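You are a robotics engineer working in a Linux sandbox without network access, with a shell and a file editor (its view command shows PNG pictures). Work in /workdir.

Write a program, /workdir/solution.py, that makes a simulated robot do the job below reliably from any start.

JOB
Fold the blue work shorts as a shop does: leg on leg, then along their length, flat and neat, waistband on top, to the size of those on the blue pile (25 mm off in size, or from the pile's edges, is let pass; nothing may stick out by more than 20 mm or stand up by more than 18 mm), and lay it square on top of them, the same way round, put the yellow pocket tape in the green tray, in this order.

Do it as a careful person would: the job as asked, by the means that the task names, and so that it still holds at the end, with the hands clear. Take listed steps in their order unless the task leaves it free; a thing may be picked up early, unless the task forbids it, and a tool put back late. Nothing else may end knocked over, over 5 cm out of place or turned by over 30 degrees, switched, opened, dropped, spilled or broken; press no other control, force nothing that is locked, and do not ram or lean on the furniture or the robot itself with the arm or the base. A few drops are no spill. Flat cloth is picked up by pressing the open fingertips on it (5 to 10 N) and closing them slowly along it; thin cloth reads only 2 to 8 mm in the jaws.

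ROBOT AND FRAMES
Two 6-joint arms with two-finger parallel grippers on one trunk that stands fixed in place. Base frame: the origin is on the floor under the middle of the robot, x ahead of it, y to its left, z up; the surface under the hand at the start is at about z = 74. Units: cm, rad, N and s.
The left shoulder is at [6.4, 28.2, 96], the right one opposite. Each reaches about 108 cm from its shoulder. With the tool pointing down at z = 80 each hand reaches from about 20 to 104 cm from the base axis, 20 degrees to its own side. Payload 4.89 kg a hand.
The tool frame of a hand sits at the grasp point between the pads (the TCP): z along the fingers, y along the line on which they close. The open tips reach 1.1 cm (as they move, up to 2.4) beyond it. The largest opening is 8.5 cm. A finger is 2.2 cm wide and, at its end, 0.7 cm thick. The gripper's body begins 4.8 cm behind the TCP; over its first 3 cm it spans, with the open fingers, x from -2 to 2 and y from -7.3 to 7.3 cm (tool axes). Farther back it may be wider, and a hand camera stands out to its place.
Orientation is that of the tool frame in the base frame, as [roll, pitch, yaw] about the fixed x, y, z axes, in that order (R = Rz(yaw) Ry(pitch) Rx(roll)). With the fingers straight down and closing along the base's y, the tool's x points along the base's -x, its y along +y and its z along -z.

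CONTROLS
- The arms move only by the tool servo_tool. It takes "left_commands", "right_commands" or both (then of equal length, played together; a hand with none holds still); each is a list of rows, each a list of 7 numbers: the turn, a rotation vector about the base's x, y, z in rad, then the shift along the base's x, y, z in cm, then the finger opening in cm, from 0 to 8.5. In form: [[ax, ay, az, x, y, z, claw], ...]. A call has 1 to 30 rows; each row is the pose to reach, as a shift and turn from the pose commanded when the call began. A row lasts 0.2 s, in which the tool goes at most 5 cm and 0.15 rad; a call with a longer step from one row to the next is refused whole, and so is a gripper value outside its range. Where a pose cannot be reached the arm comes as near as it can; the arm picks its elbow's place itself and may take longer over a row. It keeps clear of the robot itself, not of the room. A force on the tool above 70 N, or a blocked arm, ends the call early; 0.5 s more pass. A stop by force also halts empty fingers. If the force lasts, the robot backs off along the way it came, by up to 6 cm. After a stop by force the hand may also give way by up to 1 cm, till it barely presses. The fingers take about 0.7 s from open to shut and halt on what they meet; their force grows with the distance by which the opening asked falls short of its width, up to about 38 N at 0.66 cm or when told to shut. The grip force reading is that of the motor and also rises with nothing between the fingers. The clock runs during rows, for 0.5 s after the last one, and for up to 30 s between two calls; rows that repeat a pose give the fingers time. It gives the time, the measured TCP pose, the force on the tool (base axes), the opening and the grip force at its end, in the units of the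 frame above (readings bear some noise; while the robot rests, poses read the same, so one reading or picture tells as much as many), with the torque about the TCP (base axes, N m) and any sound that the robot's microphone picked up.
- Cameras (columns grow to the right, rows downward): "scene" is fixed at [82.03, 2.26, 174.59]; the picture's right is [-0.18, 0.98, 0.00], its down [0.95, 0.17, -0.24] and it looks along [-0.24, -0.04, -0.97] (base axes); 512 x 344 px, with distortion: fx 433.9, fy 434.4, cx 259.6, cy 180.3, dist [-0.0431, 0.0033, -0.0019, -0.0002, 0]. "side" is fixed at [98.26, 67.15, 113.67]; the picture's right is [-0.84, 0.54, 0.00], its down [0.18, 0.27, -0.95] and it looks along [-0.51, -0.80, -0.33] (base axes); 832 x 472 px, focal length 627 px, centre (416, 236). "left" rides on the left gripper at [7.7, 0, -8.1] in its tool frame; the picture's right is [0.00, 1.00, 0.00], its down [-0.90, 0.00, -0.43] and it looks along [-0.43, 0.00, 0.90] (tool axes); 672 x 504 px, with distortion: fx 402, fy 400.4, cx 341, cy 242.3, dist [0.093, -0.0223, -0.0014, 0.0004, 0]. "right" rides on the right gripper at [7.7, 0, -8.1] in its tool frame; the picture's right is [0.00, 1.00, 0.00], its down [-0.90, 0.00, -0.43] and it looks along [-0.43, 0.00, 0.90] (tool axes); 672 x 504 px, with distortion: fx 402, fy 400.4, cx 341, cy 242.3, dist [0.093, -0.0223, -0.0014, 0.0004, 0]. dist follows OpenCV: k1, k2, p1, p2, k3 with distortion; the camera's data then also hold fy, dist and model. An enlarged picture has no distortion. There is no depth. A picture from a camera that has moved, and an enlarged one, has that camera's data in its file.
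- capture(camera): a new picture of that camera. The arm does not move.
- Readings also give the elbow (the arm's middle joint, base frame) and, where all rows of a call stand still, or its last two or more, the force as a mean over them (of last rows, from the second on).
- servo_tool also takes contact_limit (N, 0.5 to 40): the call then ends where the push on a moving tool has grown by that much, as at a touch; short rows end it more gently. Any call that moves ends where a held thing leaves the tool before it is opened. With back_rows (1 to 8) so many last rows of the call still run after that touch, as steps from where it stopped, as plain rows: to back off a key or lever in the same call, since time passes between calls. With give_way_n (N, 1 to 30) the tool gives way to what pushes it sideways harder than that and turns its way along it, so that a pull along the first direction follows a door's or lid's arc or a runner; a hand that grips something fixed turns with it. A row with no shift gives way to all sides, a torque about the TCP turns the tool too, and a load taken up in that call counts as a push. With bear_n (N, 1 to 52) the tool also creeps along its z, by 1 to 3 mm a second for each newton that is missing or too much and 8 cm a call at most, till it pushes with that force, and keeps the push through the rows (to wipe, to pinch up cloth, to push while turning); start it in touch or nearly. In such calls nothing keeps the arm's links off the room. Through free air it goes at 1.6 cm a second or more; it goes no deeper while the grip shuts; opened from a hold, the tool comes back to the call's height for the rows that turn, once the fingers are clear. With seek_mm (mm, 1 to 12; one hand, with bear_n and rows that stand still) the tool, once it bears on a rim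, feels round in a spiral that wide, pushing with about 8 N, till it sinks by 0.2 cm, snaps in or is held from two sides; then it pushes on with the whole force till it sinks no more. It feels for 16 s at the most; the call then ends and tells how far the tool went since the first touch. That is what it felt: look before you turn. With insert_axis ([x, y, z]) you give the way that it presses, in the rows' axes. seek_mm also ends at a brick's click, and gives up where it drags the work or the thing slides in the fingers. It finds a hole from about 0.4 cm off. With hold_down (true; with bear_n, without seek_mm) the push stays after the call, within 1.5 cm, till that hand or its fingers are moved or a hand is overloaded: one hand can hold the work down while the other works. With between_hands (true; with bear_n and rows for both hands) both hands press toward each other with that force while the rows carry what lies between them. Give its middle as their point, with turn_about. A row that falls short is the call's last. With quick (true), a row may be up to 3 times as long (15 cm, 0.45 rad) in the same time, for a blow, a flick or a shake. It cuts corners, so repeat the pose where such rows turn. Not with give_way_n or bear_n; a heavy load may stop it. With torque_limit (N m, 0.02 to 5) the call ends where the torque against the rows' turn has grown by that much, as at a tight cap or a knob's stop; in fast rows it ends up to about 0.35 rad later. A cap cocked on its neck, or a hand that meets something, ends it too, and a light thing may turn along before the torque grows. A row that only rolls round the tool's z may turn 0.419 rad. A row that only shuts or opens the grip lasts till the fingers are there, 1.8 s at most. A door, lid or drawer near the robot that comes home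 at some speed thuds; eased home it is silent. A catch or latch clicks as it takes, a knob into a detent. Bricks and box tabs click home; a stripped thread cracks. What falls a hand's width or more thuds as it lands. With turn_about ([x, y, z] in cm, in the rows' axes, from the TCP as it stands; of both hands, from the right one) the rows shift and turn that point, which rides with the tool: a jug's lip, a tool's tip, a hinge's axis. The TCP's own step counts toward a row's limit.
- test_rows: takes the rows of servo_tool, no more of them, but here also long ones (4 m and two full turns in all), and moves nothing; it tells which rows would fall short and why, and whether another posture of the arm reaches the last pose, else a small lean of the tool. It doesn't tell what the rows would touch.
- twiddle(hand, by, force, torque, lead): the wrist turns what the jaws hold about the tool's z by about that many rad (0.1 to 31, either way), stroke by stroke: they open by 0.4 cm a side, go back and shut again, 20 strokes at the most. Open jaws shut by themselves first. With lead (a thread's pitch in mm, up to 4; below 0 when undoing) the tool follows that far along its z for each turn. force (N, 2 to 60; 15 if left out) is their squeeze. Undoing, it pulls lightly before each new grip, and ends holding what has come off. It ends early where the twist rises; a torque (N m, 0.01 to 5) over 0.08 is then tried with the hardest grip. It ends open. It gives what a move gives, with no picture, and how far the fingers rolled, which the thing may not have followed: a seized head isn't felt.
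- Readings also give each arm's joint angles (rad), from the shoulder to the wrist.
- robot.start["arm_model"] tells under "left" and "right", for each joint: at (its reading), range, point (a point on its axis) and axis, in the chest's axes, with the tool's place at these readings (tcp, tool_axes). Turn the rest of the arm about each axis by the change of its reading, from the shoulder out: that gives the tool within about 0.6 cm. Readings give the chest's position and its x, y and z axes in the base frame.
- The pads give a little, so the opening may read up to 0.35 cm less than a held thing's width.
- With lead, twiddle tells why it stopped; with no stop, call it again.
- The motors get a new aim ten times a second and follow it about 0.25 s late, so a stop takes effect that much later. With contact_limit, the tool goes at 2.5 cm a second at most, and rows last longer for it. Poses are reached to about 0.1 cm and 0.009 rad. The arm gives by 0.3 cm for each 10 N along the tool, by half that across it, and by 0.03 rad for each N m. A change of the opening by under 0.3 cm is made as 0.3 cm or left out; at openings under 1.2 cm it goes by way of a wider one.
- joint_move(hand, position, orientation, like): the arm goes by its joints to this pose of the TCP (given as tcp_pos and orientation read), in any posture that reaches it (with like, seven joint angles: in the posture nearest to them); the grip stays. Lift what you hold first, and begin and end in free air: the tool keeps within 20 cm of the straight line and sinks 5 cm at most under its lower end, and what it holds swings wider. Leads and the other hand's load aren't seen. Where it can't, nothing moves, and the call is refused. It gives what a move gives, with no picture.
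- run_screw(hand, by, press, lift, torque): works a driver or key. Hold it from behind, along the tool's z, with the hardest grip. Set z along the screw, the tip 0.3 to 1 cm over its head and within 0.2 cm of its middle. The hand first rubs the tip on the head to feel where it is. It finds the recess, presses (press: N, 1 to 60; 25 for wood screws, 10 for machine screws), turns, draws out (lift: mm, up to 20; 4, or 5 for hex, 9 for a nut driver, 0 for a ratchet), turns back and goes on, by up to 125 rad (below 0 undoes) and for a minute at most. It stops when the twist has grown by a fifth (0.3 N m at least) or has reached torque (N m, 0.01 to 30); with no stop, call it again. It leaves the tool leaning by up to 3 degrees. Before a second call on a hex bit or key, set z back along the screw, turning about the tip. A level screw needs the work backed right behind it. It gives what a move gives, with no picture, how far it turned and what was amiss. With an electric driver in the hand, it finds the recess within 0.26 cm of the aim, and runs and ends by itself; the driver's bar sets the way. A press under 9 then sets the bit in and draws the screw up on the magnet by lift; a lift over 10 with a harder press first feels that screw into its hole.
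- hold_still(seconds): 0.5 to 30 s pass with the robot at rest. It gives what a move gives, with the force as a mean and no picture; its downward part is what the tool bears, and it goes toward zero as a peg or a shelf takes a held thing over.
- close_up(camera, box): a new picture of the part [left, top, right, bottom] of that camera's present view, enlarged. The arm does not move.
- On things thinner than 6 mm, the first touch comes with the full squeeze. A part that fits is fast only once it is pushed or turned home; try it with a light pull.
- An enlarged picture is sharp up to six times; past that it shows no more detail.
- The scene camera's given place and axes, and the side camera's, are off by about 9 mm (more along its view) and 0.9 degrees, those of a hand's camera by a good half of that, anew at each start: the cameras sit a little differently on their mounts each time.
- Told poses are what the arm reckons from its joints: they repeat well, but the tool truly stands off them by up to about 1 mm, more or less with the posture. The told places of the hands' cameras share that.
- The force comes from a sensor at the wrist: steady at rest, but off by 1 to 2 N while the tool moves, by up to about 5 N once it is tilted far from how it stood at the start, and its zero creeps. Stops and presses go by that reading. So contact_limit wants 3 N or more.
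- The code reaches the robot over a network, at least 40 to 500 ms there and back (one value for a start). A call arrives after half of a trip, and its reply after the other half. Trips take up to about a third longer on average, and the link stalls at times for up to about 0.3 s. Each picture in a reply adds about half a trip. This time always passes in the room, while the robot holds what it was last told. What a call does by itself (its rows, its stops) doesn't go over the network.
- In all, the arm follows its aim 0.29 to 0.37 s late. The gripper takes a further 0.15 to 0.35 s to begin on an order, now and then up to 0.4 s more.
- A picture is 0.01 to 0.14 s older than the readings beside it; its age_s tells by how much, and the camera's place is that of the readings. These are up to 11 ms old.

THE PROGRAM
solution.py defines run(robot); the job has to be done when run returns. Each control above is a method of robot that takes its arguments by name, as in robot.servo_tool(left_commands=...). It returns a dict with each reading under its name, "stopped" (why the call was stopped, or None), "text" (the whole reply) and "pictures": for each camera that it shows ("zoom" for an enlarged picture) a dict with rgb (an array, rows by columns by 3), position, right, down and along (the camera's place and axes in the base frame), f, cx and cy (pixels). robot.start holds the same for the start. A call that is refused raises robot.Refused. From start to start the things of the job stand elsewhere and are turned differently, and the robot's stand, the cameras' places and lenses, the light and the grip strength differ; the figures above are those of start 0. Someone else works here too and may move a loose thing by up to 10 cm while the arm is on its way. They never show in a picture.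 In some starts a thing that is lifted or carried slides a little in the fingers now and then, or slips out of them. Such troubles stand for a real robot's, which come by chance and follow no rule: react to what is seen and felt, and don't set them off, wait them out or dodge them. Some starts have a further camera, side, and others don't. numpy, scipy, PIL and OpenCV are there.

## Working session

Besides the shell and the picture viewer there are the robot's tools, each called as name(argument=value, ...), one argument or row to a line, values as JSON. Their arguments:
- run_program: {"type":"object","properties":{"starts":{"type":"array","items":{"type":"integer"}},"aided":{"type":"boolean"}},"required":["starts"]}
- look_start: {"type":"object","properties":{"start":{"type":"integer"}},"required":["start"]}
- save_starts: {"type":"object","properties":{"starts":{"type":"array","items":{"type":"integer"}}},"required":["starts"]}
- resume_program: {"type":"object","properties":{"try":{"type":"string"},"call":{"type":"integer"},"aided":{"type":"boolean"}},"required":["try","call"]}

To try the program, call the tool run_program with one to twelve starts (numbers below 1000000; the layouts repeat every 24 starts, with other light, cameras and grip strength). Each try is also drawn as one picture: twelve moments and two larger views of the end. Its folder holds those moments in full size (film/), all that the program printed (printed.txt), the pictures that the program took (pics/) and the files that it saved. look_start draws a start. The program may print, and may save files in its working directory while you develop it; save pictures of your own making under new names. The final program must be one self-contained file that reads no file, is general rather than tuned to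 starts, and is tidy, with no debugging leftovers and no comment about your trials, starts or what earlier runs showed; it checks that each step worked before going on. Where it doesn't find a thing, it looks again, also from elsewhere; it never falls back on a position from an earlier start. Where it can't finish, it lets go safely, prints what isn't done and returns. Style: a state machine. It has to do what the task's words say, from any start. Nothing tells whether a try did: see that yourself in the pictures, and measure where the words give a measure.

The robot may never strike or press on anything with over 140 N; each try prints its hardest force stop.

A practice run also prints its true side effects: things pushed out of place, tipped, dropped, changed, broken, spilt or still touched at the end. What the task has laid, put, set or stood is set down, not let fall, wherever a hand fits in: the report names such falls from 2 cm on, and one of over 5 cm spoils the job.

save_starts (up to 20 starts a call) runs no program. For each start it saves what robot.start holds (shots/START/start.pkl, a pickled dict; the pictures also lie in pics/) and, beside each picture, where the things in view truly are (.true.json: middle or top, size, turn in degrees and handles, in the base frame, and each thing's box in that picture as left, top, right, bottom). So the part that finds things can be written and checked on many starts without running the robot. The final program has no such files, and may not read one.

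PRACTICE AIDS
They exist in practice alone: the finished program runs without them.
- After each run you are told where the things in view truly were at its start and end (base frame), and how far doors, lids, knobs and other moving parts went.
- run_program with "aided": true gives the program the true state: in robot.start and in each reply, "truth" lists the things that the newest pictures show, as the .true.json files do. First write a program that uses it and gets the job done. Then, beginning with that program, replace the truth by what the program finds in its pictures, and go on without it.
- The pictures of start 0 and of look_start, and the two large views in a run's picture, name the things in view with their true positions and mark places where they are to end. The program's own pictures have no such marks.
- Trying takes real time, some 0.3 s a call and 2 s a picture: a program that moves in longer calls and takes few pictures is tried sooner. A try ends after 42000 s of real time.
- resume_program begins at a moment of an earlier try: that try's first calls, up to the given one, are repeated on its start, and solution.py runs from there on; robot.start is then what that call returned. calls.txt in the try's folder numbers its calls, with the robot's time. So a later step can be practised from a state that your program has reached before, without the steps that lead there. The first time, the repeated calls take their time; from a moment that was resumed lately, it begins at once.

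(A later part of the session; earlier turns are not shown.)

View /workdir/dev/m1.png

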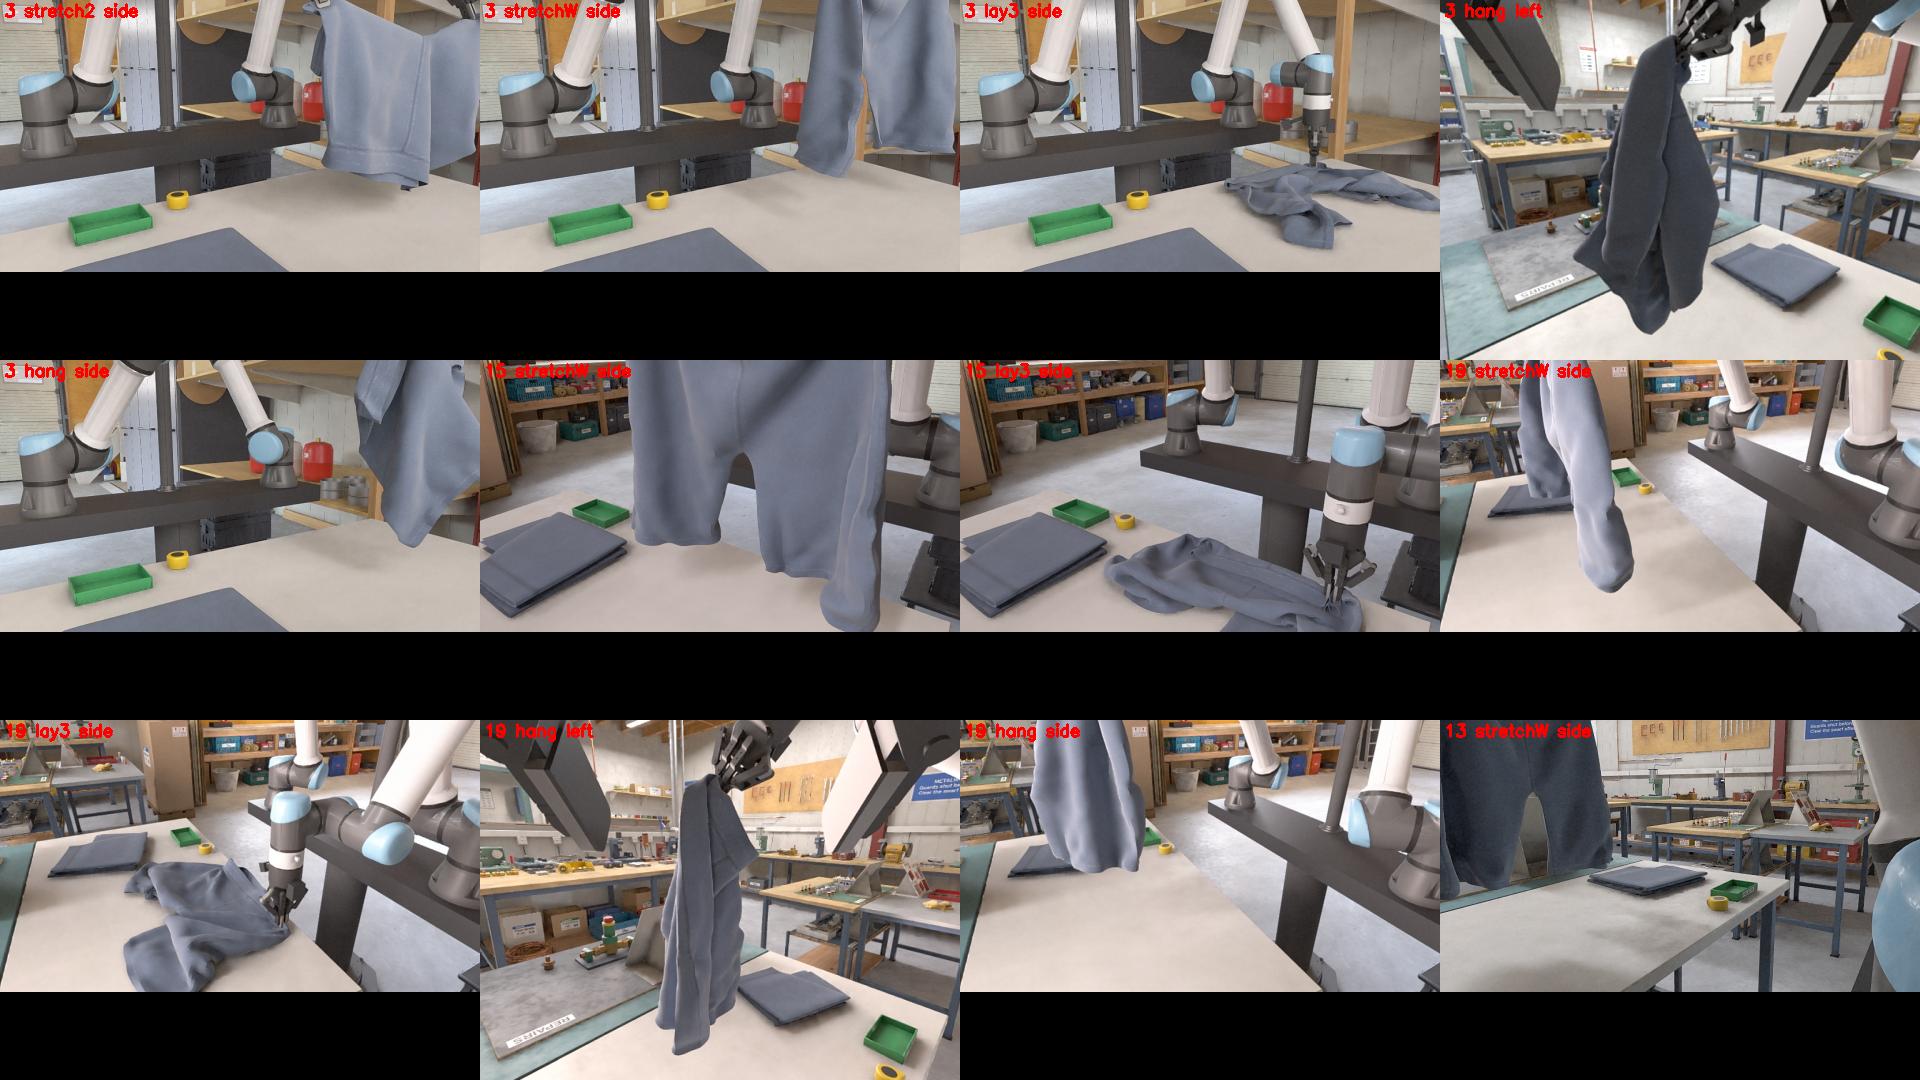

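```bash
cd /workdir && ls && ls runs && wc -l dev/*.py && cat dev/core.py
```

```text
dev
pics
runs
shots
solution.py
start0
002_start1
004_start3
005_start15
005_start3
005_start9
006_start0
006_start1
006_start11
006_start17
006_start2
006_start22
006_start23
006_start5
006_start6
006_start7
006_start8
006_start9
007_start12
007_start13
007_start15
007_start16
007_start19
007_start3
  480 dev/core.py
   36 dev/dbg.py
   14 dev/e1.py
   38 dev/e2.py
    7 dev/e3.py
  123 dev/e4.py
   18 dev/geo.py
   25 dev/kin.py
   60 dev/lib0.py
  132 dev/mock.py
   15 dev/mont.py
   38 dev/off.py
  208 dev/skills.py
   21 dev/t1.py
   32 dev/t2.py
 1247 total
from collections import namedtuple

import cv2
import numpy as np
from scipy.ndimage import map_coordinates
from scipy.optimize import least_squares
from scipy.spatial.transform import Rotation

HANDS = ("left", "right")
TABLE_Z = 74.0
UP = np.array([0.0, 0.0, 1.0])
DOWN = np.diag([-1.0, 1.0, -1.0])
WIDE = 8.5

PILE_SIZE = np.array([27.8, 31.7])
PILE_TOP = TABLE_Z + 3.2
PILE_OUTLINE = np.array([(0.1, -0.4), (26.8, 0.0), (26.8, 19.0), (23.0, 19.0), (19.3, 21.2), (19.4, 28.8),
                         (18.0, 28.9), (17.9, 30.4), (4.0, 29.0), (0.1, 27.3)])


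# ---------------------------------------------------------------- geometry

def unit(v):
    v = np.asarray(v, float)
    return v / max(np.linalg.norm(v), 1e-9)


def dist(a, b):
    return float(np.linalg.norm(np.asarray(a, float) - b))


def heading(v):
    return float(np.degrees(np.arctan2(v[1], v[0])))


def direction(degrees):
    return np.array([np.cos(np.radians(degrees)), np.sin(np.radians(degrees))])


def left_of(v):
    return np.array([-v[1], v[0]])


def wrap(degrees, period=360.0):
    return (degrees + period / 2) % period - period / 2


def at(xy, z):
    return np.array([xy[0], xy[1], z], float)


def turn(axis, degrees):
    return Rotation.from_rotvec(unit(axis) * np.radians(degrees)).as_matrix()


def tool(yaw, tilt=0.0, towards=None):
    """Fingers down and turned by yaw, then their tips swung by tilt towards a heading."""
    axis = at(-left_of(direction(yaw if towards is None else towards)), 0.0)
    return turn(axis, tilt) @ turn(UP, yaw) @ DOWN


class Arm:
    """Closed-form reach and link positions of one arm."""

    OFFSET, UPPER, FORE, WRIST, TOOL = 13.3, 42.5, 39.2, 10.0, 24.2

    def __init__(self, start, hand):
        self.side = 1.0 if hand == "left" else -1.0
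        self.base = np.add(start["arm_model"][hand]["point"][0], start["chest position"])

    def azimuth(self, pos):
        d = np.asarray(pos[:2], float) - self.base[:2]
        return heading(d) + self.side * np.degrees(np.arcsin(self.OFFSET / max(np.linalg.norm(d), 14.0)))

    def wrist(self, pos, rot):
        centre = pos - self.TOOL * rot[:, 2]
        normal = at(left_of(direction(self.azimuth(centre))), 0.0)
        axis = unit(np.cross(rot[:, 2], normal))
        return centre, normal, axis, centre - self.WRIST * axis + self.side * self.OFFSET * normal

    def reaches(self, pos, rot, spare=1.5):
        _, normal, axis, wrist = self.wrist(pos, rot)
        return (22.0 < dist(wrist, self.base) < self.UPPER + self.FORE - spare
                and abs(normal @ rot[:, 2]) < 0.9 and axis @ rot[:, 0] < 0.9)

    def leaning(self, pos, yaw=None, least=0.0):
        """The orientation nearest to fingers down that reaches pos."""
        azimuth = self.azimuth(pos)
        for tilt in np.arange(least, 100.0, 2.5):
            rot = tool(azimuth if yaw is None else yaw, tilt, azimuth)
            if self.reaches(pos, rot):
                return rot
        return None

    def spheres(self, pos, rot):
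        """Centres and radii of balls that cover the arm and its hand."""
        centre, normal, axis, wrist = self.wrist(pos, rot)
        line, span = unit(wrist - self.base), dist(wrist, self.base)
        along = (self.UPPER ** 2 - self.FORE ** 2 + span ** 2) / (2 * span)
        elbow = self.base + along * line + np.sqrt(max(self.UPPER ** 2 - along ** 2, 0)) * np.cross(line, normal)
        inward = -self.side * self.OFFSET * normal
        links = [(self.base + inward, elbow + inward, 7.5), (elbow + inward, elbow, 7.5), (elbow, wrist, 6.5),
                 (wrist, wrist + inward, 6.5), (wrist + inward - 3 * axis, centre, 6.5),
                 (centre - 3 * rot[:, 2], pos - 12 * rot[:, 2], 6.0),
                 (pos + rot @ [0, -5, -7], pos + rot @ [0, 5, -7], 4.0),
                 (pos + rot @ [0, -4, -1], pos + rot @ [0, 4, -1], 3.0),
                 (pos + rot @ [4, 0, -12], pos + rot @ [8, 0, -9], 4.0)]
        parts = [np.linspace([*a, r], [*b, r], int(dist(a, b) / 3) + 2) for a, b, r in links]
        return np.vstack(parts)


# ---------------------------------------------------------------- motion

class Trouble(Exception):
    """A step did not go as planned; the state machine decides how to go on."""


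Pose = namedtuple("Pose", "pos rot grip", defaults=(None, None, None))


class Move:
    """Rows of 0.2 s for one or both hands, put together leg by leg and then played."""

    def __init__(self, body):
        self.body = body
        self.rows = [dict(body.aim)]
        self.hands = set()

    def end(self, hand):
        return self.rows[-1][hand]

    def to(self, goals, step=4.5, rows=1, smooth=False):
        """A straight leg to the goals; what a goal leaves out stays as it is."""
        legs = {}
        for hand, goal in goals.items():
            start = self.end(hand)
            shift = np.zeros(3) if goal.pos is None else goal.pos - start.pos
            spin = np.zeros(3) if goal.rot is None else Rotation.from_matrix(goal.rot @ start.rot.T).as_rotvec()
            legs[hand] = start, shift, spin, 0.0 if goal.grip is None else goal.grip - start.grip
            rows = max(rows, np.linalg.norm(shift) / step, np.linalg.norm(spin) / (0.03 * max(step, 4.5)))
        count = int(np.ceil(rows * (1.5 if smooth else 1.0) - 1e-6))
        for s in np.arange(1, count + 1) / count:
            s = s * s * (3 - 2 * s) if smooth else s
            self.rows.append({**self.rows[-1], **{
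                hand: Pose(start.pos + s * shift, Rotation.from_rotvec(s * spin).as_matrix() @ start.rot, start.grip + s * widen)
                for hand, (start, shift, spin, widen) in legs.items()}})
        self.hands.update(goals)
        return self

    def shift(self, hands, by, grip=None, **pace):
        return self.to({h: Pose(self.end(h).pos + by, None, grip) for h in hands}, **pace)

    def wait(self, rows):
        """Creeps upward, as rows that stand still would each wait for the fingers."""
        return self.shift(self.hands, 0.05 * rows * UP, rows=rows)

    def play(self, **options):
        """Returns why the robot stopped early, or None."""
        body = self.body
        for first in range(1, len(self.rows), 30):
            part, commands, quick = self.rows[first:first + 30], {}, False
            for hand in self.hands:
                base = body.aim[hand]
                rows = [[*Rotation.from_matrix(row[hand].rot @ base.rot.T).as_rotvec(), *(row[hand].pos - base.pos),
                         np.clip(row[hand].grip, 0.0, WIDE)] for row in part]
                steps = np.diff([[0.0] * 7] + rows, axis=0)
                quick |= bool(np.linalg.norm(steps[:, 3:6], axis=1).max() > 4.98
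                              or np.linalg.norm(steps[:, :3], axis=1).max() > 0.149)
                commands[hand + "_commands"] = np.round(rows, 4).tolist()
            body.state = body.robot.servo_tool(**commands, **options, **({"quick": True} if quick else {}))
            for hand in self.hands:
                body.aim[hand] = Pose(body.pos(hand), body.rot(hand), part[-1][hand].grip)
            if body.state["stopped"]:
                return body.state["stopped"]
        return None


class Body:
    """The robot's two hands: where they are, and what they see."""

    CAMERA = np.array([7.7, 0.0, -8.1])
    SIGHT = 15.5

    def __init__(self, robot):
        self.robot = robot
        self.state = robot.start
        self.arm = {h: Arm(robot.start, h) for h in HANDS}
        self.aim = {h: Pose(self.pos(h), self.rot(h), WIDE if self.opening(h) > 1.6 else 0.0) for h in HANDS}

    def pos(self, hand):
        return np.array(self.state[hand + "_tcp_pos"], float)

    def rot(self, hand):
        return Rotation.from_euler("xyz", self.state[hand + "_orientation"]).as_matrix()

    def opening(self, hand):
        return self.state[hand + "_opening"]

    def move(self):
        return Move(self)

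    def gap(self, poses):
        """The least distance between the two arms."""
        a, b = (self.arm[h].spheres(poses[h].pos, poses[h].rot) for h in HANDS)
        return float((np.linalg.norm(a[:, None, :3] - b[:, :3], axis=2) - a[:, None, 3] - b[:, 3]).min())

    def viewpoint(self, hand, target, distance, yaw=None, least=0.0):
        """The most upright pose from which the camera sees a place on the table clear of the fingers."""
        arm = self.arm[hand]
        azimuth = arm.azimuth(target)
        side = at(left_of(direction(azimuth if yaw is None else yaw)), 0.0)
        for slant in np.radians(np.arange(least, 70.0, 4.0)):
            sight = at(np.sin(slant) * direction(azimuth), -np.cos(slant))
            y = unit(side - (side @ sight) * sight)
            z = turn(y, self.SIGHT) @ sight
            rot = np.column_stack([np.cross(y, z), y, z])
            pos = at(target, TABLE_Z) - distance * sight - rot @ self.CAMERA
            if arm.reaches(pos, rot):
                return Pose(pos, rot, WIDE)
        raise Trouble("no view of that place")

    def capture(self, camera):
        """A picture, with the parts that the robot itself hides marked."""
        pic = dict(self.robot.capture(camera=camera)["pictures"][camera])
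        pic["hidden"] = robot_mask(pic, camera, {h: (self.arm[h], self.pos(h), self.rot(h), self.opening(h)) for h in HANDS})
        return pic


# ---------------------------------------------------------------- pictures

def project(pic, points):
    d = np.asarray(points, np.float32) - np.float32(pic["position"])
    depth = d @ np.float32(pic["along"])
    safe = np.maximum(depth, 0.5)
    x, y = d @ np.float32(pic["right"]) / safe, d @ np.float32(pic["down"]) / safe
    k1, k2, p1, p2, _ = pic.get("dist", np.zeros(5))
    r2 = np.minimum(x * x + y * y, 1.5)
    gain = 1 + r2 * (k1 + r2 * k2)
    u = pic["cx"] + pic["f"] * (x * gain + 2 * p1 * x * y + p2 * (r2 + 2 * x * x))
    v = pic["cy"] + pic.get("fy", pic["f"]) * (y * gain + 2 * p2 * x * y + p1 * (r2 + 2 * y * y))
    return np.stack([u, v], -1).astype(np.float32), depth


def robot_mask(pic, camera, hands):
    mask = np.zeros(pic["rgb"].shape[:2], np.uint8)
    for hand, (arm, pos, rot, opening) in hands.items():
        if hand == camera:
            for side in (-1, 1):
                inner = opening / 2 - 0.25
                finger = [(x, side * y, z) for x in (-1.4, 1.4) for y, z in
                          ((inner, 2.5 - 0.017 * opening ** 2), (inner + 1.5, 2.5 - 0.017 * opening ** 2),
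                           (inner + 3.6, -3.5), (inner - 0.6, -5.0), (inner + 3.6, -5.0))]
                pixels, _ = project(pic, pos + np.array(finger) @ rot.T)
                cv2.fillConvexPoly(mask, cv2.convexHull(pixels.astype(np.int32)), 1)
        else:
            balls = arm.spheres(pos, rot)
            for pixel, depth, radius in zip(*project(pic, balls[:, :3]), balls[:, 3]):
                if depth > 8.0:
                    cv2.circle(mask, (int(pixel[0]), int(pixel[1])), int(1.15 * pic["f"] * radius / depth), 1, -1)
    return mask.astype(bool)


class Grid:
    """Square cells over the table's plane: columns run along x, rows along y."""

    CELL = 0.25
    ORIGIN = np.array([5.0, -80.0])
    SHAPE = (660, 540)
    XY = ORIGIN + CELL * np.dstack(np.meshgrid(np.arange(SHAPE[1]), np.arange(SHAPE[0])))

    @classmethod
    def cells(cls, xy):
        return np.round((np.asarray(xy) - cls.ORIGIN) / cls.CELL).astype(np.int32)

    @classmethod
    def fill(cls, polygon):
        return cv2.fillPoly(np.zeros(cls.SHAPE, np.uint8), [cls.cells(polygon)], 1).astype(bool)

    @classmethod
    def read(cls, image, xy):
        c = cls.cells(xy)
        return image[np.clip(c[..., 1], 0, cls.SHAPE[0] - 1), np.clip(c[..., 0], 0, cls.SHAPE[1] - 1)]

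    @classmethod
    def morph(cls, mask, operation, radius):
        size = 2 * int(round(radius / cls.CELL)) + 1
        disc = cv2.getStructuringElement(cv2.MORPH_ELLIPSE, (size, size))
        return cv2.morphologyEx(mask.astype(np.uint8), operation, disc).astype(bool)

    @classmethod
    def depth(cls, mask):
        """How far each cell lies inside the mask."""
        return cls.CELL * cv2.distanceTransform(mask.astype(np.uint8), cv2.DIST_L2, 5)

    @classmethod
    def outside(cls, mask):
        """A function that gives how far points lie outside the mask; inside, it is below zero."""
        field = cls.depth(~mask) - cls.depth(mask)
        return lambda xy: map_coordinates(field, ((np.asarray(xy) - cls.ORIGIN) / cls.CELL).T[::-1], order=1, mode="nearest").T

    @classmethod
    def area(cls, mask):
        return float(mask.sum()) * cls.CELL ** 2

    @classmethod
    def blobs(cls, mask, least):
        """Connected parts of at least that area, the largest first, with their holes filled."""
        found, _ = cv2.findContours(mask.astype(np.uint8), cv2.RETR_EXTERNAL, cv2.CHAIN_APPROX_SIMPLE)
        found = sorted((c for c in found if cv2.contourArea(c) * cls.CELL ** 2 >= least), key=cv2.contourArea, reverse=True)
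        return [cv2.fillPoly(np.zeros(cls.SHAPE, np.uint8), [c], 1).astype(bool) for c in found]

    @classmethod
    def outline(cls, mask):
        found, _ = cv2.findContours(mask.astype(np.uint8), cv2.RETR_EXTERNAL, cv2.CHAIN_APPROX_NONE)
        return cls.ORIGIN + cls.CELL * max(found, key=cv2.contourArea)[:, 0]


class TopView:
    """A picture laid onto a level plane, with its colours taken relative to the table's."""

    def __init__(self, pic, z=TABLE_Z, table=None):
        pixels, depth = project(pic, np.dstack([Grid.XY, np.full(Grid.SHAPE, z)]))
        self.eye = np.asarray(pic["position"], float)
        self.rgb = cv2.remap(pic["rgb"], pixels, None, cv2.INTER_LINEAR)
        free = np.uint8(~pic["hidden"])
        free[:2] = free[-2:] = free[:, :2] = free[:, -2:] = 0
        self.seen = cv2.remap(free, pixels, None, cv2.INTER_NEAREST).astype(bool) & (depth > 1.0)
        colour = np.log(cv2.GaussianBlur(self.rgb.astype(np.float32), (0, 0), 0.8) + 3.0)
        where = self.seen if table is None else self.seen & table
        samples = colour[where][::7] if where.sum() > 700 else colour.reshape(-1, 3)[::7]
        warm = 2 * samples[:, 0] - samples[:, 2]
        white = np.median(samples[warm >= np.percentile(warm, 85)], axis=0)
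        colour -= white
        self.light = colour[..., 0]
        self.green = colour[..., 1] - colour[..., 0]
        self.blue = colour[..., 2] - colour[..., 0]

    def table(self):
        return self.seen & (self.light > -0.42) & (np.abs(self.blue) < 0.12) & (np.abs(self.green) < 0.07)

    def cloth(self):
        return (self.seen & (self.blue - 0.2 * self.light > 0.3) & (self.blue > -0.1) & (self.light < -0.3)
                & (self.green < 0.72 * self.blue + 0.08))

    def yellow(self):
        return self.seen & (self.blue < -0.55) & (self.green < 0.1) & (self.green > -0.4) & (self.light > -0.9)

    def tray(self):
        return self.seen & (self.green > 0.4) & (self.green - self.blue > 0.3)


def cloth_in(views):
    """Cells that some view shows as cloth and none as bare table."""
    return np.any([v.cloth() for v in views], axis=0) & ~np.any([v.table() for v in views], axis=0)


def best_span(values):
    """First and last index of the run with the largest sum."""
    total = np.r_[0.0, np.cumsum(values)]
    last = int(np.argmax(total - np.minimum.accumulate(total)))
    return int(np.argmin(total[:last + 1])), last


class Table:
    """The rectangle of the table top; inward points from its near edge to its far edge."""

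    def __init__(self, views):
        votes = np.zeros(Grid.SHAPE, np.float32)
        for v in views:
            plain = v.table()
            votes += np.where(plain, np.clip(1.4 + 5 * v.light, -0.3, 1), np.where(v.cloth() | v.tray(), -0.05, -1.0)) * v.seen
        votes = np.clip(votes, -1, 1) - 0.02
        parts = Grid.blobs(Grid.morph(votes > 0.5, cv2.MORPH_OPEN, 1.5), 1500.0)
        if not parts:
            raise Trouble("the table is not in view")
        (cx, cy), (w, h), angle = cv2.minAreaRect(Grid.outline(parts[0]).astype(np.float32))
        angle += 90.0 if w > h else 0.0
        angle += 180.0 if direction(angle) @ (cx, cy) < 0 else 0.0
        fits = [self.fit(votes, np.array([cx, cy]), angle + change) for change in np.arange(-6.0, 6.1, 1.0)]
        _, self.yaw, self.middle, self.half = max(fits, key=lambda f: f[0])
        self.yaw = wrap(self.yaw)
        self.inward = direction(self.yaw)
        self.across = left_of(self.inward)
        self.mask = self.clearance(Grid.XY) > 0.0

    @staticmethod
    def fit(votes, middle, yaw):
        steps = np.arange(-80.0, 80.0, 0.5)
        axes = np.array([direction(yaw), left_of(direction(yaw))])
        patch = Grid.read(votes, middle + steps[:, None, None] * axes[0] + steps[None, :, None] * axes[1])
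        rows, cols = (130, 190), (90, 230)
        for _ in range(3):
            rows = best_span(patch[:, cols[0]:cols[1]].sum(1))
            cols = best_span(patch[rows[0]:rows[1]].sum(0))
        spans = np.array([rows, cols]) * 0.5 - 80.25
        return patch[rows[0]:rows[1], cols[0]:cols[1]].sum(), yaw, middle + spans.mean(1) @ axes, np.diff(spans)[:, 0] / 2

    def clearance(self, xy):
        """How far a point lies inside the nearest edge."""
        d = np.asarray(xy) - self.middle
        return np.minimum(self.half[0] - np.abs(d @ self.inward), self.half[1] - np.abs(d @ self.across))


def inward_at(mask, point, radius=5.0):
    inside = Grid.XY[mask]
    return unit(inside[np.linalg.norm(inside - point, axis=1) < radius].mean(0) - point)


def corners(mask, radius=4.0):
    """Convex corners of an outline, the sharpest first, as (tip, inward direction, opening angle)."""
    size = 2 * int(radius / Grid.CELL) + 1
    disc = cv2.getStructuringElement(cv2.MORPH_ELLIPSE, (size, size)).astype(np.float32)
    line = Grid.outline(mask)
    angle = 360.0 * Grid.read(cv2.filter2D(mask.astype(np.float32), -1, disc / disc.sum()), line)
    found = []
    for k in np.argsort(angle):
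        if angle[k] > 150.0:
            break
        if all(dist(line[k], tip) > 1.5 * radius for tip, _, _ in found):
            found.append((line[k], inward_at(mask, line[k]), float(angle[k])))
    return found


def find_tape(pic, table):
    """The middle of the tape, if all of it is in the picture."""
    view = TopView(pic, TABLE_Z + 2.6, table.mask)
    parts = Grid.blobs(Grid.morph(view.yellow() & (table.clearance(Grid.XY) > -2.0), cv2.MORPH_CLOSE, 0.5), 8.0)
    if not parts or Grid.area(parts[0]) > 50.0 or not view.seen[Grid.morph(parts[0], cv2.MORPH_DILATE, 0.5)].all():
        return None
    label = parts[0] & (view.light < -0.7) & (view.blue > -0.3)
    return Grid.XY[label if Grid.area(label) > 2.0 else parts[0]].mean(0)


def find_tray(pic, table):
    """Middle of the tray and the heading of its long side."""
    view = TopView(pic, TABLE_Z + 1.9, table.mask)
    parts = Grid.blobs(Grid.morph(view.tray() & (table.clearance(Grid.XY) > -2.0), cv2.MORPH_CLOSE, 0.5), 70.0)
    if not parts or not view.seen[Grid.morph(parts[0], cv2.MORPH_DILATE, 0.5)].all():
        return None
    middle, (w, h), angle = cv2.minAreaRect(Grid.outline(parts[0]).astype(np.float32))
    return np.array(middle), angle + (90.0 if h > w else 0.0)


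class Frame:
    """Axes of shorts that lie on the table: a runs along their length, b to the right of it."""

    def __init__(self, origin, yaw):
        self.origin, self.yaw = np.asarray(origin, float), yaw
        self.a = direction(yaw)
        self.b = -left_of(self.a)

    def place(self, ab):
        return self.origin + np.asarray(ab, float) @ np.array([self.a, self.b])

    def local(self, xy):
        return (np.asarray(xy) - self.origin) @ np.array([self.a, self.b]).T


def along_outline(polygon, spacing=1.0):
    ends = zip(polygon, np.roll(polygon, -1, axis=0))
    return np.vstack([np.linspace(p, q, int(dist(p, q) / spacing) + 1, endpoint=False) for p, q in ends])


def find_pile(views, table):
    """The pile's frame, from the corner where its fold meets its straight side."""
    cloth = Grid.morph(cloth_in(views) & (table.clearance(Grid.XY) > -2.0), cv2.MORPH_CLOSE, 0.5)
    votes = (cloth.astype(np.float32) - (np.any([v.table() for v in views], axis=0) & ~cloth))[::4, ::4]
    middle, best = PILE_SIZE / 2, (-np.inf,)
    for yaw in range(0, 360, 6):
        shape = np.round(Frame((25, 25), yaw).place(PILE_OUTLINE - middle) * 16).astype(np.int32)
        inside = cv2.fillPoly(np.zeros((51, 51), np.uint8), [shape], 1, shift=4)
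        ring = cv2.dilate(inside, np.ones((5, 5), np.uint8)) - inside
        score = cv2.filter2D(votes, -1, (inside / inside.sum() - ring / ring.sum()).astype(np.float32) / 2)
        cell = np.unravel_index(np.argmax(score), score.shape)
        best = max(best, (score[cell], yaw, *Grid.XY[::4, ::4][cell]))
    if best[0] < 0.7:
        return None
    outside, rim = Grid.outside(cloth), along_outline(PILE_OUTLINE) - middle
    fit = least_squares(lambda p: outside(Frame(p[1:], p[0]).place(rim)), best[1:], loss="cauchy", f_scale=0.5, diff_step=1e-3).x
    return Frame(Frame(fit[1:], fit[0]).place(-middle), wrap(fit[0]))
```

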